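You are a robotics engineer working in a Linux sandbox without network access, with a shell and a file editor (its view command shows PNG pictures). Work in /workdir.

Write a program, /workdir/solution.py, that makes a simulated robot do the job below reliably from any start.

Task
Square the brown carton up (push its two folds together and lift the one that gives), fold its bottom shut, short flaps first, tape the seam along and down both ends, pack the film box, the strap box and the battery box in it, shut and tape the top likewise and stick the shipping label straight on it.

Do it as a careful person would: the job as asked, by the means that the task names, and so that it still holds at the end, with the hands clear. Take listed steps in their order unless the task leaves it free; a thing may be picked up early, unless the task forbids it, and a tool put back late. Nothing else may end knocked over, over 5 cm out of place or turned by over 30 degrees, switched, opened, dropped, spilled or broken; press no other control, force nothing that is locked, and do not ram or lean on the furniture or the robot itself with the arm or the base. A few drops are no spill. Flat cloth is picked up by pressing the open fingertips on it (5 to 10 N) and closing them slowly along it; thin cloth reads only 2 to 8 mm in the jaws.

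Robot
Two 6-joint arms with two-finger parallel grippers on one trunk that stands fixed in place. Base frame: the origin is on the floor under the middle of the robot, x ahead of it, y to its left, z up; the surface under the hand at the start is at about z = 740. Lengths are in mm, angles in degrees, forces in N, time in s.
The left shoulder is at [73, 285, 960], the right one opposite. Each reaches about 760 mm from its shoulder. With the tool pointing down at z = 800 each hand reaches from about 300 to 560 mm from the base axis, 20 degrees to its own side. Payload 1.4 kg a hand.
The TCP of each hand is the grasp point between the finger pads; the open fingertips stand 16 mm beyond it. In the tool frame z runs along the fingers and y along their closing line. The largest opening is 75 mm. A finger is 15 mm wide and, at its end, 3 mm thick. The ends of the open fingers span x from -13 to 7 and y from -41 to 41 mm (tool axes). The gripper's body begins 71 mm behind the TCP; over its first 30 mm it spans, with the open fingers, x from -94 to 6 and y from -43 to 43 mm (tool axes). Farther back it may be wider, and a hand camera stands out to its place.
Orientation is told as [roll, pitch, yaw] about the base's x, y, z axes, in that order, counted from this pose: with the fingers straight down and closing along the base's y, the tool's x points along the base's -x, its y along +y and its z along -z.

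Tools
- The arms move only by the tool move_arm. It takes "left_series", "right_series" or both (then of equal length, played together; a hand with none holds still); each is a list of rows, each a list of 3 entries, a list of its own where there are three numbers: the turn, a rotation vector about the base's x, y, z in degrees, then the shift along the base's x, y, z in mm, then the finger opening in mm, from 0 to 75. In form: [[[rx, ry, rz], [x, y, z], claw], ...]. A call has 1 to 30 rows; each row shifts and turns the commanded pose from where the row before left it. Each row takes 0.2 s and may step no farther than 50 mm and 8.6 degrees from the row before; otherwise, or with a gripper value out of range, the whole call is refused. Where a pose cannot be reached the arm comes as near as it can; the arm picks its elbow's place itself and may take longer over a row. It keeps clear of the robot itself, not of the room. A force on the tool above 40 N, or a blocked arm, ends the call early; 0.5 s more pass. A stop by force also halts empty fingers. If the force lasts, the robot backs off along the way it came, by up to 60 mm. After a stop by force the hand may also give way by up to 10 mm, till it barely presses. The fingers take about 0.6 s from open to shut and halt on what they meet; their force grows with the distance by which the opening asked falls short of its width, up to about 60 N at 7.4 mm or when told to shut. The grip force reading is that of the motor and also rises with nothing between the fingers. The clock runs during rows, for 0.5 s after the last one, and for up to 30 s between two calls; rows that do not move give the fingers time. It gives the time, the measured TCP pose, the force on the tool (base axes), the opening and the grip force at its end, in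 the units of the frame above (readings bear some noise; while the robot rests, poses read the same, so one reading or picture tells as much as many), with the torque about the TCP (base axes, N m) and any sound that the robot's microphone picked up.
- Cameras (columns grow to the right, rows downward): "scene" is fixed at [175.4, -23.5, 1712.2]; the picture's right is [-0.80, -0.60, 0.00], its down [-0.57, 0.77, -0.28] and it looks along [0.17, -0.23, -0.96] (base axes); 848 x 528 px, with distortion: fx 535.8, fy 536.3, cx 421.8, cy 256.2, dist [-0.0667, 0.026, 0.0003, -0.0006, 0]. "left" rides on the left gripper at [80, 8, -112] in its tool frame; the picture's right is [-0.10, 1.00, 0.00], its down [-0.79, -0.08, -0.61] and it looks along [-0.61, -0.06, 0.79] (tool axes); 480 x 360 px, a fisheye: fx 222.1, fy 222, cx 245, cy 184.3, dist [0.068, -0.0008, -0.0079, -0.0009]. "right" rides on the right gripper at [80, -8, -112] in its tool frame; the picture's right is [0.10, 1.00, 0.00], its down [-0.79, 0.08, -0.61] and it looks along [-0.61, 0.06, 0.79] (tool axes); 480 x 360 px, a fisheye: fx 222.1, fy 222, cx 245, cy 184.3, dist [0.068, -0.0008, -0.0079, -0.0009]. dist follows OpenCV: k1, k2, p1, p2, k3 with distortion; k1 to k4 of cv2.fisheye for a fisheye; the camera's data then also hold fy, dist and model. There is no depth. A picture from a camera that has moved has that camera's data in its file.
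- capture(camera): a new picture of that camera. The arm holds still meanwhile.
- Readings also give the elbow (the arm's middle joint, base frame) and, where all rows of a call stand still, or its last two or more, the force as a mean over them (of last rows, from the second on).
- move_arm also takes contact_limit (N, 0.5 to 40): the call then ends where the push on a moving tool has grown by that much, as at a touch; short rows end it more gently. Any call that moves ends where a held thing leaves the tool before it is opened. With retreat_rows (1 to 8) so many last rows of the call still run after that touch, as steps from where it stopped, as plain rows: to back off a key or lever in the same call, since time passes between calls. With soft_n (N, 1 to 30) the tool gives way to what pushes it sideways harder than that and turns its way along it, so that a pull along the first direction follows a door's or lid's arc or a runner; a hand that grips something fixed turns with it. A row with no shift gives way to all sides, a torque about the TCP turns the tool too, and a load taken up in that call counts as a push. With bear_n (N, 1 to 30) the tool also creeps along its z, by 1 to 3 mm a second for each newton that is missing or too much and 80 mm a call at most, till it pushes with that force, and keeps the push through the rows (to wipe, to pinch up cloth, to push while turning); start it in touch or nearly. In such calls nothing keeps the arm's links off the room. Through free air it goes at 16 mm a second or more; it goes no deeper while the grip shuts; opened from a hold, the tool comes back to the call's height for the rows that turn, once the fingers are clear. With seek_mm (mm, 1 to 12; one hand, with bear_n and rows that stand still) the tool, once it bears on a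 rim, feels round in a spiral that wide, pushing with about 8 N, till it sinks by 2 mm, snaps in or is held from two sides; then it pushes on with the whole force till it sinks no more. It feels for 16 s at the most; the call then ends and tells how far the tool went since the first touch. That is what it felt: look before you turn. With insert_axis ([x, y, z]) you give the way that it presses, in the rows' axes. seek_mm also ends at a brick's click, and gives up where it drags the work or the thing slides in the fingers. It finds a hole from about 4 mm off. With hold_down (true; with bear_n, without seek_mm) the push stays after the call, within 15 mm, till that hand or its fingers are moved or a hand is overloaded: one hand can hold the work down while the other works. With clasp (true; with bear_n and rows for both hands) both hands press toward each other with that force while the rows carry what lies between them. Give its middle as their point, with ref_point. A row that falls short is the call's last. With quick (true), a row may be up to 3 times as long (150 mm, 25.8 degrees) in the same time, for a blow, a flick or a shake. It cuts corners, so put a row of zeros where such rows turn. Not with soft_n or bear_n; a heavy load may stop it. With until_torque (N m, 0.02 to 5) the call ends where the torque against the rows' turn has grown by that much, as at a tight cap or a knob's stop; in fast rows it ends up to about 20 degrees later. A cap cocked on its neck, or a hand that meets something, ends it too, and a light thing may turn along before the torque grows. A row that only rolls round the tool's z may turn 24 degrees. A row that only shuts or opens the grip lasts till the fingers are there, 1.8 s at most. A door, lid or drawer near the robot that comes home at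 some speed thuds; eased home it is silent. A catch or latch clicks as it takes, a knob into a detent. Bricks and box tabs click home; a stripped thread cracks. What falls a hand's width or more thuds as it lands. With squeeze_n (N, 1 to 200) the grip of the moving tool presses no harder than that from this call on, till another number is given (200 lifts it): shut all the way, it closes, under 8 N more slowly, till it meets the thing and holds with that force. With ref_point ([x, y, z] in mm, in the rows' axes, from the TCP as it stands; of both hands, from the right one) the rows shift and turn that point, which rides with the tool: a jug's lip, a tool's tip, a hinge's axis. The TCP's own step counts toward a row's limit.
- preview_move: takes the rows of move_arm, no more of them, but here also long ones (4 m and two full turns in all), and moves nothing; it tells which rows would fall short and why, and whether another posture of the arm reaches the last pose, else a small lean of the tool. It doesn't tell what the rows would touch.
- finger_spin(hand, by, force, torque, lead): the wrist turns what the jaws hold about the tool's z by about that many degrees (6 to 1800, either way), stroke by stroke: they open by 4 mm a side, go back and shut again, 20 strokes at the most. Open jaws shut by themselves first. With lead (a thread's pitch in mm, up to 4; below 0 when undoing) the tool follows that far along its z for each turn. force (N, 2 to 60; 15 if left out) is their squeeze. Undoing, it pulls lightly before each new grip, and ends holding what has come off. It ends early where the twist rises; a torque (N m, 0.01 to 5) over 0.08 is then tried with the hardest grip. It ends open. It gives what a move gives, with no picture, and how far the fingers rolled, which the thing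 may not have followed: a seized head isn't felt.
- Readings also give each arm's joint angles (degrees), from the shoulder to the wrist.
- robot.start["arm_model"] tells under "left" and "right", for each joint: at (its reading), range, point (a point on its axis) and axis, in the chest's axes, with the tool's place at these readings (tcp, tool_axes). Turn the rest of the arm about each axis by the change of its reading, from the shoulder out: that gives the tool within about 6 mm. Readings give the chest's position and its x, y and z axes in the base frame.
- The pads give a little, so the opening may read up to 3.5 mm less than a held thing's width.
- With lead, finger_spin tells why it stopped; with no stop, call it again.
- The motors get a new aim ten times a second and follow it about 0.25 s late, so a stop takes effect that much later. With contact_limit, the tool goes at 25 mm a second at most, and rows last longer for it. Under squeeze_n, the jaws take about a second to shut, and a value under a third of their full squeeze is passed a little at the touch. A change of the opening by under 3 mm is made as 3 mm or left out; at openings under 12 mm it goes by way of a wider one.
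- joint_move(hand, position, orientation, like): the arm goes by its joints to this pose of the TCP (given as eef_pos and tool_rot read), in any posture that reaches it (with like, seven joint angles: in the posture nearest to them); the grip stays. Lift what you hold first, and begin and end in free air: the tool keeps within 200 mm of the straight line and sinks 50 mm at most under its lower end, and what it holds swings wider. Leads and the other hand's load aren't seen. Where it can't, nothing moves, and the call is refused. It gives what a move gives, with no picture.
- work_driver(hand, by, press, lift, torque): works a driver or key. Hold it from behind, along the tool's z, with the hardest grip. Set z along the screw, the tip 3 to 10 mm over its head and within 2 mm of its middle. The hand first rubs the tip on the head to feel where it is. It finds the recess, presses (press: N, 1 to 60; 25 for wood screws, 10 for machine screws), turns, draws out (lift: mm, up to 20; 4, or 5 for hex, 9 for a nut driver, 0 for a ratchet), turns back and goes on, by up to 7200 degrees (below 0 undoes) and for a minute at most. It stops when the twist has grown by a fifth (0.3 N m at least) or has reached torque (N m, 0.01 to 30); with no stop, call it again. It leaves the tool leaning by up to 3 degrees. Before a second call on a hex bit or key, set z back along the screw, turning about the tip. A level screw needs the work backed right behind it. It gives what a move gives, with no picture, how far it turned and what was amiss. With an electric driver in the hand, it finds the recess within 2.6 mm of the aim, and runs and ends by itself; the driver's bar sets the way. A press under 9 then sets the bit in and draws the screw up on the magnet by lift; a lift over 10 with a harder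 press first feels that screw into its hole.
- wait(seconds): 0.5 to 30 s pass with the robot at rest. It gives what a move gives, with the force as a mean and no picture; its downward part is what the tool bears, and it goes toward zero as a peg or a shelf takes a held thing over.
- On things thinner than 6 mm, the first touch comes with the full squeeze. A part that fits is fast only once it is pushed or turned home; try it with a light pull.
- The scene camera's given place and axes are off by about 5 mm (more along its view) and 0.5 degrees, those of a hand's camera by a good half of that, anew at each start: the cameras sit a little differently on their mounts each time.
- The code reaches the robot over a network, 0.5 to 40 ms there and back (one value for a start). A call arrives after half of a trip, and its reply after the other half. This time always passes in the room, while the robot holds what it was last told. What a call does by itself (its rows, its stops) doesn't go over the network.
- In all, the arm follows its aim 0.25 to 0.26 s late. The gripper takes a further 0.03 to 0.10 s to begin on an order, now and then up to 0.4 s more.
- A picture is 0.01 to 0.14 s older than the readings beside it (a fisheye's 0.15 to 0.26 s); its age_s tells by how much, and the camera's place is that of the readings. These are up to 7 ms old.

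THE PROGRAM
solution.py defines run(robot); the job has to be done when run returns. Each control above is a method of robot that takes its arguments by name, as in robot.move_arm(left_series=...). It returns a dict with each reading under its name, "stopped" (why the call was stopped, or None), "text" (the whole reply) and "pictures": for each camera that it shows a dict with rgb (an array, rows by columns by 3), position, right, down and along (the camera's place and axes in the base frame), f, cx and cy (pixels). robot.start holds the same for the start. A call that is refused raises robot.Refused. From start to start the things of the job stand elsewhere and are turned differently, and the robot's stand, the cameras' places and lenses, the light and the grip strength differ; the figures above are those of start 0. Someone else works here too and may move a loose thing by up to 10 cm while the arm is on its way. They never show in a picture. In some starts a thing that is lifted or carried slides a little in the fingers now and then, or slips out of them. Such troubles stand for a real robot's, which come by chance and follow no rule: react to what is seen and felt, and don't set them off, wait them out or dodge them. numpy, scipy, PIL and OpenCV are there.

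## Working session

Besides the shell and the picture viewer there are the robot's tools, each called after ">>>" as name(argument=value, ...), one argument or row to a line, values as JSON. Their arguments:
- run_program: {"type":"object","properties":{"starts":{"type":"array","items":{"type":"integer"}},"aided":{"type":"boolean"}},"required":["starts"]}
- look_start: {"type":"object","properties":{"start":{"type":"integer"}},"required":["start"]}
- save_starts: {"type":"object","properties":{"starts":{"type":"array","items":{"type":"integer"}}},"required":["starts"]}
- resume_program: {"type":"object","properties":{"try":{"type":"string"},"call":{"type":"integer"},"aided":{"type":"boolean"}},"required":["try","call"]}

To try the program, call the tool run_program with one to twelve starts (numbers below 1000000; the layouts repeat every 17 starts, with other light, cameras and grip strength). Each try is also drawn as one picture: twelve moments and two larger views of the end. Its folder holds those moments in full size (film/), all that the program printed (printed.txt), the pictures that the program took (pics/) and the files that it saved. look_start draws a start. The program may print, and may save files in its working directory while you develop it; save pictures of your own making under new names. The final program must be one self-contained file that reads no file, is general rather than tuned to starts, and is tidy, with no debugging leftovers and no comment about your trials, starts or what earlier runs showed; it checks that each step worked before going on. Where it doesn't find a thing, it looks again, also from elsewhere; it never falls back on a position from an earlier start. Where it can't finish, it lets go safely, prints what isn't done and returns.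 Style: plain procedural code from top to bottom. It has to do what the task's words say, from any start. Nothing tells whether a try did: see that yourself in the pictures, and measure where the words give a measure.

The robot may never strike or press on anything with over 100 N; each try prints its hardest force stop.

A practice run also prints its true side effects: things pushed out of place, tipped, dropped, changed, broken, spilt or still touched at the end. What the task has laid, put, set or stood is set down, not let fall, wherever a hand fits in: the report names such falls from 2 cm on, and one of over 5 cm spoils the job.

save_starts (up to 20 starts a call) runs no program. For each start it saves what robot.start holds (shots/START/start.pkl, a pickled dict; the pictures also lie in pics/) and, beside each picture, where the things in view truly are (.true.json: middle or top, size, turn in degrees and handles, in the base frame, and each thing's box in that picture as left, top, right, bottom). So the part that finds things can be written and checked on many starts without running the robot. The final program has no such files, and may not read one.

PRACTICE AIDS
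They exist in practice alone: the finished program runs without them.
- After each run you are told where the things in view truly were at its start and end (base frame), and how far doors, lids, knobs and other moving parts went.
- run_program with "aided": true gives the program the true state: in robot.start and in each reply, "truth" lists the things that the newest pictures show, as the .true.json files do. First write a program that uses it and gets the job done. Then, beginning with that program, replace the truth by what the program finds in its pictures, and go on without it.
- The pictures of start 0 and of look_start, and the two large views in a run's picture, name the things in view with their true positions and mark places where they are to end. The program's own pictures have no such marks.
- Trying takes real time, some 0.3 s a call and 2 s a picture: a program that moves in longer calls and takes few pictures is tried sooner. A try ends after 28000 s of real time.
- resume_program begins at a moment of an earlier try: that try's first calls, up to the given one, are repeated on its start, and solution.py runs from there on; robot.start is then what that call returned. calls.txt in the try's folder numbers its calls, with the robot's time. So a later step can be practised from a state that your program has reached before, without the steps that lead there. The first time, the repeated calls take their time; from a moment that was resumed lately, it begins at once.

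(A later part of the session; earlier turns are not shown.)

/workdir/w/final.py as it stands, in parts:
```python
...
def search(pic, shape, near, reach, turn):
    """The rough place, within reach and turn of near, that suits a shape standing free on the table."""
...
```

>>> run_program(
  starts=[201,206,208,209,211,212,213,214,215,216,217,218],
  aided=true,
)

```text
start 201: the program ran to its end; ended at 938 s after 426 calls; force stops 0; side effects: none; picture: runs/112_start201/film.png
truly, at the start (base frame, mm): brown carton middle [274.0, -119.0, 742.0], turned -89.0 degrees; film box middle [427.0, 43.0, 759.0], turned -26.0 degrees; brown carton inside top [229.0, -120.0, 818.0], turned -89.0 degrees; strap box middle [277.0, 97.0, 760.0], turned -101.0 degrees; battery box middle [266.0, 263.0, 755.0], turned 172.0 degrees; shipping label middle [428.0, 264.0, 815.0], turned -116.0 degrees; label feeder middle [451.0, 252.0, 777.0], turned -116.0 degrees; brown carton front top flap middle [363.0, -117.0, 742.0], turned to 0.0 degrees (shut 90.0, open 0.0); brown carton back top flap middle [367.0, -267.0, 751.0], turned to 0.0 degrees (shut 90.0, open 0.0); brown carton left top flap middle [358.0, -82.0, 748.0], turned to 0.0 degrees (shut 90.0, open 0.0); brown carton back wall middle [278.0, -269.0, 751.0], turned to 178.0 degrees (shut 90.0, open 0.0); brown carton left wall middle [273.0, -84.0, 748.0], turned to 2.0 degrees (shut 90.0, open 0.0); brown carton front bottom flap middle [185.0, -121.0, 742.0], turned to 0.0 degrees (shut 90.0, open 0.0); brown carton left bottom flap middle [188.0, -86.0, 748.0], turned to 0.0 degrees (shut 90.0, open 0.0); brown carton back bottom flap middle [189.0, -271.0, 751.0], turned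 to 0.0 degrees (shut 90.0, open 0.0); carton leaflet middle [663.0, -126.0, 873.0], turned -102.0 degrees
truly, at the end (base frame, mm): brown carton middle [315.0, -270.0, 792.0], turned 88.0 degrees; film box middle [435.0, 154.0, 759.0], turned -13.0 degrees; brown carton inside top [392.0, -273.0, 748.0], turned 88.0 degrees; strap box middle [358.0, -274.0, 768.0], turned -92.0 degrees; battery box middle [266.0, 263.0, 755.0], turned 172.0 degrees; shipping label middle [428.0, 264.0, 815.0], turned -116.0 degrees
truly, parts that move: brown carton front top flap turns from 90 (shut) to 0 (open) degrees: 0 at the start, -0.3 to 4.6 on the way, -0.3 at the end; brown carton back top flap turns from 90 (shut) to 0 (open) degrees: 0 at the start, -3.5 to 5.1 on the way, -1.4 at the end; brown carton left top flap turns from 90 (shut) to 0 (open) degrees: 0 at the start, 0 to 0 on the way, 0 at the end; brown carton back wall turns from 90 (shut) to 0 (open) degrees: 178 at the start, 45 to 178 on the way, 92.2 at the end; brown carton left wall turns from 90 (shut) to 0 (open) degrees: 2 at the start, 2 to 135 on the way, 87.8 at the end; brown carton front bottom flap turns from 90 (shut) to 0 (open) degrees: 0 at the start, -1.5 to 90.4 on the way, 90.1 at the end; brown carton left bottom flap turns from 90 (shut) to 0 (open) degrees: 0 at the start, 0 to 155.8 on the way, 89.8 at the end; brown carton back bottom flap turns from 90 (shut) to 0 (open) degrees: 0 at the start, -21.6 to 89.8 on the way, 89.5 at the end

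start 206: the program ran to its end; ended at 1570 s after 721 calls; force stops 0; side effects: none; picture: runs/112_start206/film.png
truly, at the start (base frame, mm): brown carton middle [450.0, -255.0, 742.0], turned -90.0 degrees; film box middle [575.0, -94.0, 759.0], turned 159.0 degrees; brown carton inside top [405.0, -255.0, 818.0], turned -90.0 degrees; strap box middle [371.0, -16.0, 760.0], turned -1.0 degrees; battery box middle [455.0, 103.0, 755.0], turned -18.0 degrees; shipping label middle [555.0, 50.0, 815.0], turned -90.0 degrees; brown carton left bottom flap middle [365.0, -220.0, 748.0], turned to 0.0 degrees (shut 90.0, open 0.0); brown carton front bottom flap middle [361.0, -255.0, 742.0], turned to 0.0 degrees (shut 90.0, open 0.0); brown carton left wall middle [450.0, -220.0, 748.0], turned to 2.0 degrees (shut 90.0, open 0.0); brown carton back bottom flap middle [361.0, -405.0, 751.0], turned to 0.0 degrees (shut 90.0, open 0.0); brown carton left top flap middle [535.0, -220.0, 748.0], turned to 0.0 degrees (shut 90.0, open 0.0); brown carton back wall middle [450.0, -405.0, 751.0], turned to 178.0 degrees (shut 90.0, open 0.0); brown carton front top flap middle [539.0, -255.0, 742.0], turned to 0.0 degrees (shut 90.0, open 0.0); brown carton back top flap middle [539.0, -405.0, 751.0], turned to 0.0 degrees (shut 90.0, open 0.0); label feeder middle [581.0, 50.0, 777.0], turned -90.0 degrees
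truly, at the end (base frame, mm): brown carton middle [477.0, -188.0, 792.0], turned -89.0 degrees; shipping label middle [438.0, -188.0, 845.0], turned -178.0 degrees
truly, parts that move: brown carton left bottom flap turns from 90 (shut) to 0 (open) degrees: 0 at the start, 0 to 153.4 on the way, 89.7 at the end; brown carton front bottom flap turns from 90 (shut) to 0 (open) degrees: 0 at the start, 0 to 90.3 on the way, 90.1 at the end; brown carton left wall turns from 90 (shut) to 0 (open) degrees: 2 at the start, 2 to 135 on the way, 89 at the end; brown carton back bottom flap turns from 90 (shut) to 0 (open) degrees: 0 at the start, -10.6 to 90.1 on the way, 90 at the end; brown carton left top flap turns from 90 (shut) to 0 (open) degrees: 0 at the start, 0 to 134.4 on the way, 89.9 at the end; brown carton back wall turns from 90 (shut) to 0 (open) degrees: 178 at the start, 45 to 178 on the way, 91 at the end; brown carton front top flap turns from 90 (shut) to 0 (open) degrees: 0 at the start, 0 to 90.3 on the way, 90.2 at the end; brown carton back top flap turns from 90 (shut) to 0 (open) degrees: 0 at the start, -4.9 to 90.3 on the way, 89.9 at the end

start 208: the program ran to its end; ended at 2100 s after 1004 calls; force stops 0; side effects: none; picture: runs/112_start208/film.png
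truly, at the start (base frame, mm): film box middle [505.0, 111.0, 759.0], turned 12.0 degrees; brown carton inside top [385.0, -95.0, 818.0], turned -87.0 degrees; strap box middle [359.0, 144.0, 760.0], turned 35.0 degrees; battery box middle [299.0, 252.0, 755.0], turned -76.0 degrees; shipping label middle [504.0, 303.0, 815.0], turned -73.0 degrees; brown carton front bottom flap middle [340.0, -97.0, 742.0], turned to 0.0 degrees (shut 90.0, open 0.0); brown carton left bottom flap middle [343.0, -62.0, 748.0], turned to 0.0 degrees (shut 90.0, open 0.0); brown carton back bottom flap middle [349.0, -247.0, 751.0], turned to 0.0 degrees (shut 90.0, open 0.0); brown carton left wall middle [427.0, -57.0, 748.0], turned to 2.0 degrees (shut 90.0, open 0.0); brown carton back wall middle [437.0, -242.0, 751.0], turned to 178.0 degrees (shut 90.0, open 0.0); brown carton left top flap middle [512.0, -53.0, 748.0], turned to 0.0 degrees (shut 90.0, open 0.0); brown carton front top flap middle [518.0, -87.0, 742.0], turned to 0.0 degrees (shut 90.0, open 0.0); brown carton back top flap middle [526.0, -237.0, 751.0], turned to 0.0 degrees (shut 90.0, open 0.0); label feeder middle [528.0, 310.0, 777.0], turned -73.0 degrees; red tape gun middle [414.0, -466.0, 769.0], turned 10.0 degrees
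truly, at the end (base frame, mm): brown carton middle [491.0, -179.0, 792.0], turned -87.0 degrees; shipping label middle [447.0, -176.0, 845.0], turned -176.0 degrees
truly, parts that move: brown carton front bottom flap turns from 90 (shut) to 0 (open) degrees: 0 at the start, -1.5 to 90.3 on the way, 89.9 at the end; brown carton left bottom flap turns from 90 (shut) to 0 (open) degrees: 0 at the start, 0 to 155.7 on the way, 89.7 at the end; brown carton back bottom flap turns from 90 (shut) to 0 (open) degrees: 0 at the start, -20.9 to 90.2 on the way, 89.9 at the end; brown carton left wall turns from 90 (shut) to 0 (open) degrees: 2 at the start, 2 to 135 on the way, 88.9 at the end; brown carton back wall turns from 90 (shut) to 0 (open) degrees: 178 at the start, 45 to 178 on the way, 91.1 at the end; brown carton left top flap turns from 90 (shut) to 0 (open) degrees: 0 at the start, -1.5 to 134.4 on the way, 89.9 at the end; brown carton front top flap turns from 90 (shut) to 0 (open) degrees: 0 at the start, 0 to 90.3 on the way, 90.2 at the end; brown carton back top flap turns from 90 (shut) to 0 (open) degrees: 0 at the start, -2.8 to 90.3 on the way, 90 at the end

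start 209: the program ran to its end; ended at 1727 s after 806 calls; force stops 0; side effects: none; picture: runs/112_start209/film.png
truly, at the start (base frame, mm): brown carton middle [360.0, -220.0, 742.0], turned -78.0 degrees; film box middle [563.0, -100.0, 759.0], turned -13.0 degrees; brown carton inside top [316.0, -230.0, 818.0], turned -78.0 degrees; strap box middle [355.0, -21.0, 760.0], turned -143.0 degrees; battery box middle [267.0, 148.0, 755.0], turned -52.0 degrees; shipping label middle [496.0, 157.0, 815.0], turned -104.0 degrees; brown carton left bottom flap middle [270.0, -204.0, 748.0], turned to 0.0 degrees (shut 90.0, open 0.0); brown carton left wall middle [353.0, -186.0, 748.0], turned to 2.0 degrees (shut 90.0, open 0.0); brown carton front bottom flap middle [273.0, -239.0, 742.0], turned to 0.0 degrees (shut 90.0, open 0.0); brown carton left top flap middle [436.0, -168.0, 748.0], turned to 0.0 degrees (shut 90.0, open 0.0); brown carton front top flap middle [447.0, -202.0, 742.0], turned to 0.0 degrees (shut 90.0, open 0.0); brown carton back bottom flap middle [305.0, -385.0, 751.0], turned to 0.0 degrees (shut 90.0, open 0.0); brown carton back wall middle [392.0, -367.0, 751.0], turned to 178.0 degrees (shut 90.0, open 0.0); brown carton back top flap middle [478.0, -348.0, 751.0], turned to 0.0 degrees (shut 90.0, open 0.0); label feeder middle [521.0, 151.0, 777.0], turned -104.0 degrees
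truly, at the end (base frame, mm): brown carton middle [501.0, -175.0, 792.0], turned -88.0 degrees; shipping label middle [454.0, -179.0, 845.0], turned -178.0 degrees
truly, parts that move: brown carton left bottom flap turns from 90 (shut) to 0 (open) degrees: 0 at the start, 0 to 155.9 on the way, 89.7 at the end; brown carton left wall turns from 90 (shut) to 0 (open) degrees: 2 at the start, 2 to 135 on the way, 88.9 at the end; brown carton front bottom flap turns from 90 (shut) to 0 (open) degrees: 0 at the start, 0 to 90.4 on the way, 90.2 at the end; brown carton left top flap turns from 90 (shut) to 0 (open) degrees: 0 at the start, 0 to 134.4 on the way, 89.9 at the end; brown carton front top flap turns from 90 (shut) to 0 (open) degrees: 0 at the start, 0 to 90.3 on the way, 90.2 at the end; brown carton back bottom flap turns from 90 (shut) to 0 (open) degrees: 0 at the start, -10.1 to 90.1 on the way, 89.9 at the end; brown carton back wall turns from 90 (shut) to 0 (open) degrees: 178 at the start, 45 to 178 on the way, 91.1 at the end; brown carton back top flap turns from 90 (shut) to 0 (open) degrees: 0 at the start, -3.4 to 90.2 on the way, 89.9 at the end

start 211: the program ran to its end; ended at 2187 s after 1005 calls; force stops 0; side effects: none; picture: runs/112_start211/film.png
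truly, at the start (base frame, mm): brown carton middle [391.0, -138.0, 742.0], turned -86.0 degrees; film box middle [529.0, 60.0, 759.0], turned 175.0 degrees; brown carton inside top [346.0, -141.0, 818.0], turned -86.0 degrees; strap box middle [367.0, 78.0, 760.0], turned 55.0 degrees; battery box middle [363.0, 308.0, 755.0], turned 100.0 degrees; shipping label middle [500.0, 229.0, 815.0], turned -72.0 degrees; brown carton left bottom flap middle [304.0, -109.0, 748.0], turned to 0.0 degrees (shut 90.0, open 0.0); brown carton front bottom flap middle [302.0, -144.0, 742.0], turned to 0.0 degrees (shut 90.0, open 0.0); brown carton left wall middle [388.0, -103.0, 748.0], turned to 2.0 degrees (shut 90.0, open 0.0); brown carton back bottom flap middle [313.0, -294.0, 751.0], turned to 0.0 degrees (shut 90.0, open 0.0); brown carton left top flap middle [473.0, -97.0, 748.0], turned to 0.0 degrees (shut 90.0, open 0.0); brown carton front top flap middle [480.0, -132.0, 742.0], turned to 0.0 degrees (shut 90.0, open 0.0); brown carton back wall middle [401.0, -288.0, 751.0], turned to 178.0 degrees (shut 90.0, open 0.0); brown carton right bottom flap middle [319.0, -329.0, 744.0], turned to -0.0 degrees (shut 90.0, open 0.0); brown carton right wall middle [404.0, -323.0, 744.0], turned to 2.0 degrees (shut 90.0, open 0.0); label feeder middle [525.0, 237.0, 777.0], turned -72.0 degrees
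truly, at the end (base frame, mm): brown carton middle [500.0, -189.0, 792.0], turned -88.0 degrees; shipping label middle [463.0, -199.0, 845.0], turned -179.0 degrees
truly, parts that move: brown carton left bottom flap turns from 90 (shut) to 0 (open) degrees: 0 at the start, 0 to 154.1 on the way, 89.7 at the end; brown carton front bottom flap turns from 90 (shut) to 0 (open) degrees: 0 at the start, -1.5 to 90.3 on the way, 90 at the end; brown carton left wall turns from 90 (shut) to 0 (open) degrees: 2 at the start, 2 to 135 on the way, 88.9 at the end; brown carton back bottom flap turns from 90 (shut) to 0 (open) degrees: 0 at the start, -10.3 to 90 on the way, 90 at the end; brown carton left top flap turns from 90 (shut) to 0 (open) degrees: 0 at the start, -2.1 to 134.3 on the way, 89.8 at the end; brown carton front top flap turns from 90 (shut) to 0 (open) degrees: 0 at the start, -0.6 to 90.3 on the way, 90.1 at the end; brown carton back wall turns from 90 (shut) to 0 (open) degrees: 178 at the start, 45 to 178 on the way, 91.1 at the end; brown carton right bottom flap turns from 90 (shut) to 0 (open) degrees: -0 at the start, -0.2 to 157.9 on the way, 89.7 at the end

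start 212: the program ran to its end; ended at 1589 s after 742 calls; force stops 0; side effects: none; picture: runs/112_start212/film.png
truly, at the start (base frame, mm): film box middle [542.0, 49.0, 759.0], turned -7.0 degrees; brown carton inside top [430.0, -156.0, 818.0], turned -91.0 degrees; strap box middle [399.0, 57.0, 760.0], turned -156.0 degrees; battery box middle [361.0, 163.0, 755.0], turned -52.0 degrees; shipping label middle [530.0, 216.0, 815.0], turned -103.0 degrees; brown carton front bottom flap middle [386.0, -156.0, 742.0], turned to 0.0 degrees (shut 90.0, open 0.0); brown carton left bottom flap middle [390.0, -121.0, 748.0], turned to 0.0 degrees (shut 90.0, open 0.0); brown carton back bottom flap middle [383.0, -305.0, 751.0], turned to 0.0 degrees (shut 90.0, open 0.0); brown carton left wall middle [475.0, -122.0, 748.0], turned to 2.0 degrees (shut 90.0, open 0.0); brown carton back wall middle [472.0, -307.0, 751.0], turned to 178.0 degrees (shut 90.0, open 0.0); brown carton left top flap middle [560.0, -124.0, 748.0], turned to 0.0 degrees (shut 90.0, open 0.0); brown carton front top flap middle [563.0, -159.0, 742.0], turned to 0.0 degrees (shut 90.0, open 0.0); label feeder middle [555.0, 211.0, 777.0], turned -103.0 degrees; brown carton back top flap middle [560.0, -309.0, 751.0], turned to 0.0 degrees (shut 90.0, open 0.0)
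truly, at the end (base frame, mm): brown carton middle [496.0, -171.0, 792.0], turned -87.0 degrees; shipping label middle [448.0, -175.0, 845.0], turned 180.0 degrees
truly, parts that move: brown carton front bottom flap turns from 90 (shut) to 0 (open) degrees: 0 at the start, 0 to 90.3 on the way, 89.8 at the end; brown carton left bottom flap turns from 90 (shut) to 0 (open) degrees: 0 at the start, 0 to 152.5 on the way, 89.7 at the end; brown carton back bottom flap turns from 90 (shut) to 0 (open) degrees: 0 at the start, -19.6 to 90 on the way, 90 at the end; brown carton left wall turns from 90 (shut) to 0 (open) degrees: 2 at the start, 2 to 135 on the way, 89 at the end; brown carton back wall turns from 90 (shut) to 0 (open) degrees: 178 at the start, 45 to 178 on the way, 91 at the end; brown carton left top flap turns from 90 (shut) to 0 (open) degrees: 0 at the start, 0 to 134.4 on the way, 89.9 at the end; brown carton front top flap turns from 90 (shut) to 0 (open) degrees: 0 at the start, -0.1 to 90.3 on the way, 90.2 at the end; brown carton back top flap turns from 90 (shut) to 0 (open) degrees: 0 at the start, -5 to 90.3 on the way, 90.1 at the end

start 213: the program ran to its end; ended at 1655 s after 763 calls; force stops 0; side effects: none; picture: runs/112_start213/film.png
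truly, at the start (base frame, mm): brown carton middle [290.0, -83.0, 742.0], turned -90.0 degrees; film box middle [482.0, 106.0, 759.0], turned 173.0 degrees; brown carton inside top [245.0, -83.0, 818.0], turned -90.0 degrees; strap box middle [348.0, 175.0, 760.0], turned 11.0 degrees; battery box middle [359.0, 276.0, 755.0], turned -166.0 degrees; shipping label middle [459.0, 227.0, 815.0], turned -96.0 degrees; brown carton left wall middle [290.0, -48.0, 748.0], turned to 2.0 degrees (shut 90.0, open 0.0); brown carton left top flap middle [375.0, -47.0, 748.0], turned to 0.0 degrees (shut 90.0, open 0.0); brown carton front top flap middle [379.0, -83.0, 742.0], turned to 0.0 degrees (shut 90.0, open 0.0); label feeder middle [485.0, 224.0, 777.0], turned -96.0 degrees; brown carton left bottom flap middle [205.0, -48.0, 748.0], turned to 0.0 degrees (shut 90.0, open 0.0); brown carton front bottom flap middle [201.0, -83.0, 742.0], turned to 0.0 degrees (shut 90.0, open 0.0); brown carton back wall middle [291.0, -233.0, 751.0], turned to 178.0 degrees (shut 90.0, open 0.0); brown carton back top flap middle [379.0, -232.0, 751.0], turned to 0.0 degrees (shut 90.0, open 0.0); brown carton back bottom flap middle [202.0, -233.0, 751.0], turned to 0.0 degrees (shut 90.0, open 0.0); carton leaflet middle [708.0, -100.0, 873.0], turned -86.0 degrees
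truly, at the end (base frame, mm): brown carton middle [478.0, -186.0, 792.0], turned -87.0 degrees; shipping label middle [436.0, -199.0, 845.0], turned -177.0 degrees
truly, parts that move: brown carton left wall turns from 90 (shut) to 0 (open) degrees: 2 at the start, 2 to 135 on the way, 88.8 at the end; brown carton left top flap turns from 90 (shut) to 0 (open) degrees: 0 at the start, -0.9 to 132.4 on the way, 89.8 at the end; brown carton front top flap turns from 90 (shut) to 0 (open) degrees: 0 at the start, 0 to 90.3 on the way, 90.1 at the end; brown carton left bottom flap turns from 90 (shut) to 0 (open) degrees: 0 at the start, 0 to 155.3 on the way, 89.7 at the end; brown carton front bottom flap turns from 90 (shut) to 0 (open) degrees: 0 at the start, -1.5 to 90.3 on the way, 89.9 at the end; brown carton back wall turns from 90 (shut) to 0 (open) degrees: 178 at the start, 45 to 178 on the way, 91.2 at the end; brown carton back top flap turns from 90 (shut) to 0 (open) degrees: 0 at the start, -3 to 90.3 on the way, 89.8 at the end; brown carton back bottom flap turns from 90 (shut) to 0 (open) degrees: 0 at the start, -10.7 to 90.3 on the way, 90 at the end

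start 214: the program ran to its end; ended at 1567 s after 742 calls; force stops 5, the hardest at 45 N; side effects: none; picture: runs/112_start214/film.png
truly, at the start (base frame, mm): film box middle [609.0, -36.0, 759.0], turned 20.0 degrees; brown carton inside top [502.0, -240.0, 818.0], turned -102.0 degrees; strap box middle [468.0, -23.0, 760.0], turned 150.0 degrees; battery box middle [440.0, 110.0, 755.0], turned 75.0 degrees; shipping label middle [615.0, 176.0, 815.0], turned -117.0 degrees; brown carton left bottom flap middle [470.0, -198.0, 748.0], turned to 0.0 degrees (shut 90.0, open 0.0); brown carton front bottom flap middle [459.0, -231.0, 742.0], turned to 0.0 degrees (shut 90.0, open 0.0); brown carton back bottom flap middle [428.0, -378.0, 751.0], turned to 0.0 degrees (shut 90.0, open 0.0); brown carton left wall middle [553.0, -215.0, 748.0], turned to 2.0 degrees (shut 90.0, open 0.0); brown carton right bottom flap middle [424.0, -413.0, 744.0], turned to -0.0 degrees (shut 90.0, open 0.0); brown carton back wall middle [515.0, -396.0, 751.0], turned to 178.0 degrees (shut 90.0, open 0.0); label feeder middle [638.0, 164.0, 777.0], turned -117.0 degrees; brown carton left top flap middle [636.0, -233.0, 748.0], turned to 0.0 degrees (shut 90.0, open 0.0); brown carton front top flap middle [633.0, -268.0, 742.0], turned to 0.0 degrees (shut 90.0, open 0.0); brown carton back top flap middle [601.0, -415.0, 751.0], turned to 0.0 degrees (shut 90.0, open 0.0)
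truly, at the end (base frame, mm): brown carton middle [398.0, -126.0, 792.0], turned 67.0 degrees; film box middle [492.0, -161.0, 766.0], turned 70.0 degrees; strap box middle [427.0, -135.0, 767.0], turned 66.0 degrees; battery box middle [459.0, -147.0, 802.0], turned -19.0 degrees; shipping label middle [615.0, 176.0, 815.0], turned -117.0 degrees
truly, parts that move: brown carton left bottom flap turns from 90 (shut) to 0 (open) degrees: 0 at the start, 0 to 154.8 on the way, 89.7 at the end; brown carton front bottom flap turns from 90 (shut) to 0 (open) degrees: 0 at the start, -14.6 to 90.3 on the way, 90 at the end; brown carton back bottom flap turns from 90 (shut) to 0 (open) degrees: 0 at the start, -29.1 to 90.3 on the way, 90 at the end; brown carton left wall turns from 90 (shut) to 0 (open) degrees: 2 at the start, 2 to 135 on the way, 89 at the end; brown carton right bottom flap turns from 90 (shut) to 0 (open) degrees: -0 at the start, -0 to 159.8 on the way, 89.7 at the end; brown carton back wall turns from 90 (shut) to 0 (open) degrees: 178 at the start, 45 to 178 on the way, 91 at the end; brown carton left top flap turns from 90 (shut) to 0 (open) degrees: 0 at the start, -0.6 to 2.4 on the way, 1.4 at the end; brown carton front top flap turns from 90 (shut) to 0 (open) degrees: 0 at the start, -18.3 to 0.6 on the way, -5.6 at the end

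start 215: the program ran to its end; ended at 1565 s after 726 calls; force stops 0; side effects: none; picture: runs/112_start215/film.png
truly, at the start (base frame, mm): brown carton middle [438.0, -129.0, 742.0], turned -58.0 degrees; film box middle [347.0, 106.0, 759.0], turned 178.0 degrees; brown carton inside top [400.0, -152.0, 818.0], turned -58.0 degrees; strap box middle [571.0, 90.0, 760.0], turned -21.0 degrees; battery box middle [434.0, 312.0, 755.0], turned 160.0 degrees; shipping label middle [570.0, 236.0, 815.0], turned -67.0 degrees; brown carton left bottom flap middle [348.0, -144.0, 748.0], turned to 0.0 degrees (shut 90.0, open 0.0); brown carton front bottom flap middle [363.0, -176.0, 742.0], turned to 0.0 degrees (shut 90.0, open 0.0); brown carton left wall middle [420.0, -99.0, 748.0], turned to 2.0 degrees (shut 90.0, open 0.0); brown carton back bottom flap middle [442.0, -303.0, 751.0], turned to 0.0 degrees (shut 90.0, open 0.0); brown carton back wall middle [518.0, -256.0, 751.0], turned to 178.0 degrees (shut 90.0, open 0.0); brown carton left top flap middle [492.0, -54.0, 748.0], turned to 0.0 degrees (shut 90.0, open 0.0); brown carton front top flap middle [514.0, -82.0, 742.0], turned to 0.0 degrees (shut 90.0, open 0.0); brown carton back top flap middle [593.0, -209.0, 751.0], turned to 0.0 degrees (shut 90.0, open 0.0); label feeder middle [594.0, 246.0, 777.0], turned -67.0 degrees; red tape gun middle [464.0, -516.0, 769.0], turned 10.0 degrees
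truly, at the end (base frame, mm): brown carton middle [494.0, -181.0, 792.0], turned -88.0 degrees; shipping label middle [449.0, -181.0, 845.0], turned -178.0 degrees
truly, parts that move: brown carton left bottom flap turns from 90 (shut) to 0 (open) degrees: 0 at the start, 0 to 156.2 on the way, 89.7 at the end; brown carton front bottom flap turns from 90 (shut) to 0 (open) degrees: 0 at the start, -1.5 to 90.3 on the way, 90 at the end; brown carton left wall turns from 90 (shut) to 0 (open) degrees: 2 at the start, 2 to 135 on the way, 89 at the end; brown carton back bottom flap turns from 90 (shut) to 0 (open) degrees: 0 at the start, -20.2 to 90 on the way, 90 at the end; brown carton back wall turns from 90 (shut) to 0 (open) degrees: 178 at the start, 45 to 178 on the way, 91 at the end; brown carton left top flap turns from 90 (shut) to 0 (open) degrees: 0 at the start, 0 to 132.4 on the way, 89.9 at the end; brown carton front top flap turns from 90 (shut) to 0 (open) degrees: 0 at the start, 0 to 90.3 on the way, 90.2 at the end; brown carton back top flap turns from 90 (shut) to 0 (open) degrees: 0 at the start, -3.1 to 90.3 on the way, 90 at the end

start 216: the program ran to its end; ended at 1619 s after 772 calls; force stops 0; side effects: none; picture: runs/112_start216/film.png
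truly, at the start (base frame, mm): brown carton middle [387.0, -297.0, 742.0], turned -107.0 degrees; film box middle [430.0, -77.0, 759.0], turned -96.0 degrees; brown carton inside top [345.0, -283.0, 818.0], turned -107.0 degrees; strap box middle [286.0, -63.0, 760.0], turned 106.0 degrees; battery box middle [329.0, 142.0, 755.0], turned -158.0 degrees; shipping label middle [528.0, 49.0, 815.0], turned -89.0 degrees; brown carton left bottom flap middle [317.0, -238.0, 748.0], turned to 0.0 degrees (shut 90.0, open 0.0); brown carton front bottom flap middle [302.0, -270.0, 742.0], turned to 0.0 degrees (shut 90.0, open 0.0); brown carton left wall middle [398.0, -263.0, 748.0], turned to 2.0 degrees (shut 90.0, open 0.0); brown carton back bottom flap middle [258.0, -413.0, 751.0], turned to 0.0 degrees (shut 90.0, open 0.0); brown carton left top flap middle [479.0, -288.0, 748.0], turned to 0.0 degrees (shut 90.0, open 0.0); brown carton back wall middle [343.0, -440.0, 751.0], turned to 178.0 degrees (shut 90.0, open 0.0); brown carton front top flap middle [472.0, -323.0, 742.0], turned to 0.0 degrees (shut 90.0, open 0.0); brown carton back top flap middle [427.0, -466.0, 751.0], turned to 0.0 degrees (shut 90.0, open 0.0); carton leaflet middle [713.0, -293.0, 873.0], turned -85.0 degrees; label feeder middle [554.0, 50.0, 777.0], turned -89.0 degrees
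truly, at the end (base frame, mm): brown carton middle [498.0, -181.0, 792.0], turned -87.0 degrees; shipping label middle [457.0, -180.0, 845.0], turned -175.0 degrees
truly, parts that move: brown carton left bottom flap turns from 90 (shut) to 0 (open) degrees: 0 at the start, 0 to 159.4 on the way, 89.7 at the end; brown carton front bottom flap turns from 90 (shut) to 0 (open) degrees: 0 at the start, 0 to 90.4 on the way, 89.9 at the end; brown carton left wall turns from 90 (shut) to 0 (open) degrees: 2 at the start, 2 to 135 on the way, 89 at the end; brown carton back bottom flap turns from 90 (shut) to 0 (open) degrees: 0 at the start, -19.8 to 90.1 on the way, 90 at the end; brown carton left top flap turns from 90 (shut) to 0 (open) degrees: 0 at the start, 0 to 134.4 on the way, 89.9 at the end; brown carton back wall turns from 90 (shut) to 0 (open) degrees: 178 at the start, 45 to 178 on the way, 91 at the end; brown carton front top flap turns from 90 (shut) to 0 (open) degrees: 0 at the start, -0.3 to 90.3 on the way, 90.2 at the end; brown carton back top flap turns from 90 (shut) to 0 (open) degrees: 0 at the start, -4.6 to 90.1 on the way, 89.8 at the end

start 217: the program ran to its end; ended at 1530 s after 703 calls; force stops 0; side effects: none; picture: runs/112_start217/film.png
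truly, at the start (base frame, mm): film box middle [681.0, -52.0, 759.0], turned -22.0 degrees; brown carton inside top [534.0, -248.0, 818.0], turned -114.0 degrees; strap box middle [413.0, -71.0, 760.0], turned -21.0 degrees; battery box middle [387.0, 47.0, 755.0], turned 114.0 degrees; shipping label middle [513.0, 119.0, 815.0], turned -69.0 degrees; brown carton back bottom flap middle [434.0, -368.0, 751.0], turned to 0.0 degrees (shut 90.0, open 0.0); brown carton right bottom flap middle [423.0, -402.0, 744.0], turned to -0.0 degrees (shut 90.0, open 0.0); brown carton front bottom flap middle [494.0, -231.0, 742.0], turned to 0.0 degrees (shut 90.0, open 0.0); brown carton back wall middle [515.0, -403.0, 751.0], turned to 178.0 degrees (shut 90.0, open 0.0); brown carton left bottom flap middle [511.0, -200.0, 748.0], turned to 0.0 degrees (shut 90.0, open 0.0); brown carton left wall middle [589.0, -234.0, 748.0], turned to 2.0 degrees (shut 90.0, open 0.0); brown carton back top flap middle [596.0, -439.0, 751.0], turned to 0.0 degrees (shut 90.0, open 0.0); brown carton front top flap middle [656.0, -302.0, 742.0], turned to 0.0 degrees (shut 90.0, open 0.0); brown carton left top flap middle [667.0, -268.0, 748.0], turned to 0.0 degrees (shut 90.0, open 0.0); label feeder middle [537.0, 128.0, 777.0], turned -69.0 degrees; red tape gun middle [514.0, -666.0, 769.0], turned 10.0 degrees
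truly, at the end (base frame, mm): brown carton middle [500.0, -185.0, 792.0], turned -89.0 degrees; shipping label middle [462.0, -190.0, 845.0], turned -178.0 degrees
truly, parts that move: brown carton back bottom flap turns from 90 (shut) to 0 (open) degrees: 0 at the start, -17.4 to 90 on the way, 90 at the end; brown carton right bottom flap turns from 90 (shut) to 0 (open) degrees: -0 at the start, -0 to 157.6 on the way, 89.7 at the end; brown carton front bottom flap turns from 90 (shut) to 0 (open) degrees: 0 at the start, 0 to 90.3 on the way, 89.9 at the end; brown carton back wall turns from 90 (shut) to 0 (open) degrees: 178 at the start, 45 to 178 on the way, 91.1 at the end; brown carton left bottom flap turns from 90 (shut) to 0 (open) degrees: 0 at the start, 0 to 154.1 on the way, 89.7 at the end; brown carton left wall turns from 90 (shut) to 0 (open) degrees: 2 at the start, 2 to 135 on the way, 88.9 at the end; brown carton back top flap turns from 90 (shut) to 0 (open) degrees: 0 at the start, -4.3 to 90.1 on the way, 89.7 at the end; brown carton front top flap turns from 90 (shut) to 0 (open) degrees: 0 at the start, -0.2 to 90.3 on the way, 90.2 at the end

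start 218: the program ran to its end; ended at 1634 s after 763 calls; force stops 0; side effects: none; picture: runs/112_start218/film.png
truly, at the start (base frame, mm): brown carton middle [274.0, -119.0, 742.0], turned -89.0 degrees; film box middle [427.0, 43.0, 759.0], turned -26.0 degrees; brown carton inside top [229.0, -120.0, 818.0], turned -89.0 degrees; strap box middle [277.0, 97.0, 760.0], turned -101.0 degrees; battery box middle [266.0, 263.0, 755.0], turned 172.0 degrees; shipping label middle [428.0, 264.0, 815.0], turned -116.0 degrees; brown carton left wall middle [273.0, -84.0, 748.0], turned to 2.0 degrees (shut 90.0, open 0.0); brown carton left top flap middle [358.0, -82.0, 748.0], turned to 0.0 degrees (shut 90.0, open 0.0); brown carton front top flap middle [363.0, -117.0, 742.0], turned to 0.0 degrees (shut 90.0, open 0.0); brown carton left bottom flap middle [188.0, -86.0, 748.0], turned to 0.0 degrees (shut 90.0, open 0.0); brown carton front bottom flap middle [185.0, -121.0, 742.0], turned to 0.0 degrees (shut 90.0, open 0.0); brown carton back wall middle [278.0, -269.0, 751.0], turned to 178.0 degrees (shut 90.0, open 0.0); brown carton back top flap middle [367.0, -266.0, 751.0], turned to 0.0 degrees (shut 90.0, open 0.0); brown carton back bottom flap middle [189.0, -271.0, 751.0], turned to 0.0 degrees (shut 90.0, open 0.0); label feeder middle [451.0, 252.0, 777.0], turned -116.0 degrees; carton leaflet middle [663.0, -126.0, 873.0], turned -102.0 degrees
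truly, at the end (base frame, mm): brown carton middle [470.0, -185.0, 792.0], turned -88.0 degrees; shipping label middle [431.0, -197.0, 845.0], turned -177.0 degrees
truly, parts that move: brown carton left wall turns from 90 (shut) to 0 (open) degrees: 2 at the start, 2 to 135 on the way, 89 at the end; brown carton left top flap turns from 90 (shut) to 0 (open) degrees: 0 at the start, 0 to 134.4 on the way, 89.9 at the end; brown carton front top flap turns from 90 (shut) to 0 (open) degrees: 0 at the start, 0 to 90.3 on the way, 90.2 at the end; brown carton left bottom flap turns from 90 (shut) to 0 (open) degrees: 0 at the start, 0 to 156.6 on the way, 89.7 at the end; brown carton front bottom flap turns from 90 (shut) to 0 (open) degrees: 0 at the start, -1.3 to 90.3 on the way, 90 at the end; brown carton back wall turns from 90 (shut) to 0 (open) degrees: 178 at the start, 45 to 178 on the way, 91 at the end; brown carton back top flap turns from 90 (shut) to 0 (open) degrees: 0 at the start, -3.9 to 90.3 on the way, 90 at the end; brown carton back bottom flap turns from 90 (shut) to 0 (open) degrees: 0 at the start, -10.2 to 90.3 on the way, 90 at the end
```

```bash
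cd /workdir/w; python3 sum.py 112; cat st.sh; N=60 ./st.sh 112_start201 13 | cut -c1-130 | head -40
```

```text
201(L14): [2@58] !it does not stay open [13@394] !film box out of reachx6 FAILED
206(L2): DONE
208(L4): [10@243] R-slip !tape gun slipped out R-slip !tape gun slipped out [19@664] !tape gun slid in fingersx3 DONE
209(L5): [10@258] R-slip !tape gun slipped out DONE
211(L7): [19@546] !carton moved R-slip !tape gun slipped out !tape gun does not lie as it should DONE
212(L8): DONE
213(L9): DONE
214(L10): [4@117] !they do not go down far enough [7@197] !tape gun slid in fingers R row 2 (right hand): force on th [16@604] R row 18 (right hand): force on t R row 19 (right hand): force on t !they do not go down far enough R row 18 (right hand): force on tx2 !they do not go down far enough FAILED
215(L11): [22@605] R-reach DONE
216(L12): [10@273] R-slip !tape gun slipped out [19@562] R-slip !tape gun slipped out DONE
217(L13): DONE
218(L14): [10@237] R-slip !tape gun slipped out [14@408] !battery box moved DONE
#!/bin/bash
# st.sh RUN FROM TO : log of these steps
awk -v a=$2 -v b=${3:-$2} '/^== step/{s=$3} s>=a&&s<=b' /workdir/runs/$1*/log.txt | sed -E 's/np.float64//g; s/ (ba|fr|le|ri)wa=[-0-9]+//g; s/(ba|fr|le|ri)bofl/\1B/g; s/(ba|fr|le|ri)tofl/\1T/g; s/Trying to [^:]*: /! /; s/ see carton//' | grep -v -E "${X:-zzz}" | cut -c1-${W:-120} | head -${N:-40}
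== step 13 call 394 t 859.7
  scene [401 -175 0] q0.85 standing  [314 -190 792] 89.0 90
  see film box scene [444 167 -13] q0.81  true [435 154 759] -13.0
 relay film box -99 None None None None
clasp {'left': (-10, 55), 'right': (-30, 55)} [110 30] 8.5
  P [401 -175 801] 0 theta 180 mid [390 -186 794] grip [12 -14] [4 -8] Fy [14 -12]
  P [400 -232 801] 0 theta 179 mid [393 -242 793] grip [12 -13] [5 -10] Fy [16 -4]
  P [400 -260 801] 0 theta 179 mid [392 -270 793] grip [12 -13] [7 -10] Fy [17 -3]
    carried  baB=90 frB=90 leB=90 riB=90 [315 -269 792] 88.0 90
  scene [405 -260 -1] q0.76 standing  [315 -270 792] 88.0 90
  see film box scene [444 167 -12] q0.82  true [435 154 759] -13.0
 relay film box -99 None None None None
! the film box is out of reach.
  scene [405 -261 -1] q0.76 standing  [315 -270 792] 88.0 90
  see film box scene [444 167 -12] q0.82  true [435 154 759] -13.0
 relay film box -99 None None None None
! the film box is out of reach.
  scene [405 -260 -1] q0.76 standing  [315 -270 792] 88.0 90
  see film box scene [444 167 -12] q0.82  true [435 154 759] -13.0
 relay film box -99 None None None None
! the film box is out of reach.
  scene [405 -260 -1] q0.76 standing  [315 -270 792] 88.0 90
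  see film box scene [444 167 -12] q0.82  true [435 154 759] -13.0
 relay film box -99 None None None None
! the film box is out of reach.
  scene [405 -261 -1] q0.76 standing  [315 -270 792] 88.0 90
  see film box scene [444 167 -12] q0.82  true [435 154 759] -13.0
 relay film box -99 None None None None
! the film box is out of reach.
  scene [405 -260 -1] q0.76 standing  [315 -270 792] 88.0 90
  see film box scene [444 167 -12] q0.82  true [435 154 759] -13.0
 relay film box -99 None None None None
! the film box is out of reach.
Not done: pack the second long box; pack the battery box; slide the carton to where it can be shut; fold the short top f
END t 903.4 calls 426
```

```bash
cd /workdir/w; N=60 W=150 ./st.sh 112_start214 15 16 | head -48; ls ../runs/112_start214/s*.png | tail -22 | xargs -n1 basename | tr '\n' ' '; grep -n "film box" ../runs/112_start201/log.txt | head -8 | cut -c1-100
```

```text
== step 15 call 567 t 1201.4
  right [464 -317 3] q0.68 standing  baB=90 baT=5 frB=90 frT=-6 leB=90 riB=90 [392 -316 792] 90.0 90
  left [464 -317 3] q0.68 standing  [392 -316 792] 90.0 90
clasp {'left': (-35, 45), 'right': (-25, 55)} [120 60] 8.5
  P [464 -317 801] 0 theta 180 mid [469 -312 792] grip [-8 -24] [-7 -2] Fy [10 -14]
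  P [441 -226 801] 0 theta 180 mid [452 -224 792] grip [-8 -22] [-8 0] Fy [3 -14]
  P [430 -180 801] 0 theta 180 mid [440 -181 792] grip [-8 -22] [-6 -1] Fy [2 -13]
    carried  baB=90 baT=5 frB=90 leB=90 riB=90 [364 -176 792] 85.0 90
  right [421 -182 -9] q0.68 standing  baT=5 frB=90 frT=-6 leB=90 riB=90 [364 -175 792] 86.0 90
  left [421 -182 -9] q0.68 standing  frT=-6 [364 -175 792] 86.0 90
== step 16 call 604 t 1278.0
  right [421 -184 -9] q0.68 standing  baB=90 baT=5 frB=90 frT=-6 leB=90 riB=90 [364 -175 792] 86.0 90
  left [421 -184 -9] q0.68 standing  frT=-6 [364 -175 792] 86.0 90
STOP row 18 (right hand): the force on the tool passed its limit at 44 N 
! an arm was stopped on its way.
  right [433 -178 -7] q0.70 standing  baB=90 baT=5 frB=90 frT=-6 leB=90 leT=1 riB=90 riT=1 [378 -164 792] 82.0 90
STOP row 19 (right hand): the force on the tool passed its limit at 44 N 
! an arm was stopped on its way.
  right [450 -176 -6] q0.68 standing  baB=90 baT=5 frB=90 frT=-6 leB=90 leT=1 riB=90 riT=1 [385 -162 792] 81.0 90
  left [460 -180 -13] q0.70 standing  frT=-6 riT=1 [385 -162 792] 81.0 90
 l tip[522 -31 849] err[44 41 50][1 -5 5] F[5 13 18] w73.8
 r tip[422 -327 802] err[-6 -43 4][-5 1 -3] F[-4 -14 11] w73.8
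    arc  baB=90 baT=5 frB=90 frT=-6 leB=90 leT=2 riB=90 riT=2 [406 -148 792] 73.0 90
 l tip[507 -40 821] err[33 39 17][4 -4 5] F[0 11 6] w21.0
 r tip[420 -308 806] err[-7 -31 2][-6 2 -4] F[-3 -8 0] w20.7
    short  baB=90 baT=5 frB=90 frT=-6 leB=90 leT=2 riB=90 riT=2 [404 -147 792] 73.0 90
! they do not go down far enough.
  right [426 -174 -15] q0.70 standing  baB=90 baT=6 frB=90 frT=-6 leB=90 leT=1 riB=90 riT=1 [376 -151 792] 75.0 90
STOP row 18 (right hand): the force on the tool passed its limit at 45 N 
! an arm was stopped on its way.
  right [435 -170 -21] q0.71 standing  baB=90 baT=6 frB=90 frT=-6 leB=90 leT=1 riB=90 riT=1 [386 -145 792] 73.0 90
STOP row 18 (right hand): the force on the tool passed its limit at 44 N 
! an arm was stopped on its way.
  right [451 -164 -16] q0.69 standing  baB=90 baT=6 frB=90 frT=-6 leB=90 leT=1 riB=90 riT=1 [398 -133 792] 70.0 90
  left [469 -166 -23] q0.72 standing  frT=-6 riT=1 [398 -133 792] 70.0 90
 l tip[533 -5 809] err[28 58 10][5 -1 4] F[12 7 8] w73.5
 r tip[407 -300 798] err[-12 -37 -1][-5 2 -3] F[-3 -11 10] w74.1
    arc  baB=90 frB=90 frT=-6 leB=90 leT=2 riB=90 riT=2 [412 -118 792] 69.0 90
 l tip[525 -25 807] err[24 44 3][6 -2 4] F[-4 14 3] w21.6
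 r tip[406 -281 804] err[-14 -25 0][-5 3 -3] F[-4 -7 0] w19.2
    short  baB=90 baT=6 frB=90 frT=-6 leB=90 leT=2 riB=90 riT=2 [409 -119 792] 68.0 90
! they do not go down far enough.
Not done: fold the short top flaps; fold the far top flap; fold the near top flap; tape one end of the top; turn the carton crosswise; turn its other 
END t 1566.8 calls 742
s49_see.png s50_see.png s51_see.png s52_in.png s53_see.png s54_see.png s55_carried.png s56_see.png s57_see.png s58_see.png s59_see.png s60_see.png s61_see.png s62_see.png s63_arc.png s64_short.png s65_see.png s66_see.png s67_see.png s68_see.png s69_arc.png s70_short.png 9:  see film box scene [437 56 -26] q0.82  true [427 43 759] -26.0
44:  see film box scene [444 167 -13] q0.81  true [435 154 759] -13.0
142:  see film box scene [444 167 -13] q0.82  true [435 154 759] -13.0
152:  see film box scene [444 167 -13] q0.81  true [435 154 759] -13.0
153: relay film box -99 None None None None
160:  see film box scene [444 167 -12] q0.82  true [435 154 759] -13.0
161: relay film box -99 None None None None
162:Trying to pack the second long box: the film box is out of reach.
```

```bash
cd /workdir/w; N=45 W=130 ./st.sh 112_start201 1 3 | sed -n '2,42p' | grep -v "^ [lr] tip" ; cd ../runs; python3 - <<'EOF'
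import cv2,numpy as np,glob
a=[cv2.imread(f) for f in ('112_start214/s58_see.png','112_start214/s59_see.png')]
f=sorted(glob.glob('112_start214/pics/*scene.png'))
import re
g=[x for x in f if int(re.search(r'(\d+)_scene',x).group(1))>=600][0]
a.append(cv2.resize(cv2.imread(g),(642,400)))
b=[cv2.resize(cv2.imread(x),(480,299)) for x in sorted(glob.glob('112_start201/film/*.png'))[:3]]
top=np.hstack(a);bot=np.hstack(b);bot=np.pad(bot,((0,0),(0,top.shape[1]-bot.shape[1]),(0,0)))
cv2.imwrite('/workdir/w/a.png',np.vstack([top,bot]));print(sorted(glob.glob('112_start201/film/*.png'))[:3])
EOF
```

```text
  see label scene [435 277 -25] q0.87  true [428 264 815] -116.0
  see tape gun scene [378 -502 12] q0.44  
  see film box scene [437 56 -26] q0.82  true [427 43 759] -26.0
  see strap box scene [286 108 79] q0.94  true [277 97 760] -101.0
  see battery box scene [272 275 -7] q0.77  true [266 263 755] 172.0
  see tape gun left [377 -488 12] q0.67  
== step 2 call 58 t 98.2
  scene [285 -109 2] q0.94 0  [274 -119 742] -89.0 0
squaring place [ 436.4 -120.     0. ]
  scene [450 -119 0] q0.96 0  [437 -129 742] -91.0 0
    135  [442 11 742] -103.0 0
  scene [452 22 -12] q0.98 0  [442 11 742] -103.0 0
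! it does not stay open.
  scene [452 22 -12] q0.98 0  [442 11 742] -103.0 0
squaring place [ 436.4 -120.     0. ]
  scene [438 -120 -1] q0.98 0  [427 -131 742] -91.0 0
    135  [440 -114 742] -92.0 0
PARKLAG left [-1 -9 -10]
  scene [446 -109 -2] q0.93 95  [432 -118 742] -93.0 0
== step 3 call 128 t 316.7
  scene [445 -109 -2] q0.93 lying  [432 -118 742] -93.0 0
  see film box scene [444 167 -13] q0.81  true [435 154 759] -13.0
  see strap box scene [286 108 79] q0.94  true [277 97 760] -101.0
  see battery box scene [272 275 -7] q0.77  true [266 263 755] 172.0
work place [ 410. -180.    0.]
['112_start201/film/00_0s.png', '112_start201/film/01_196s.png', '112_start201/film/02_497s.png']
```

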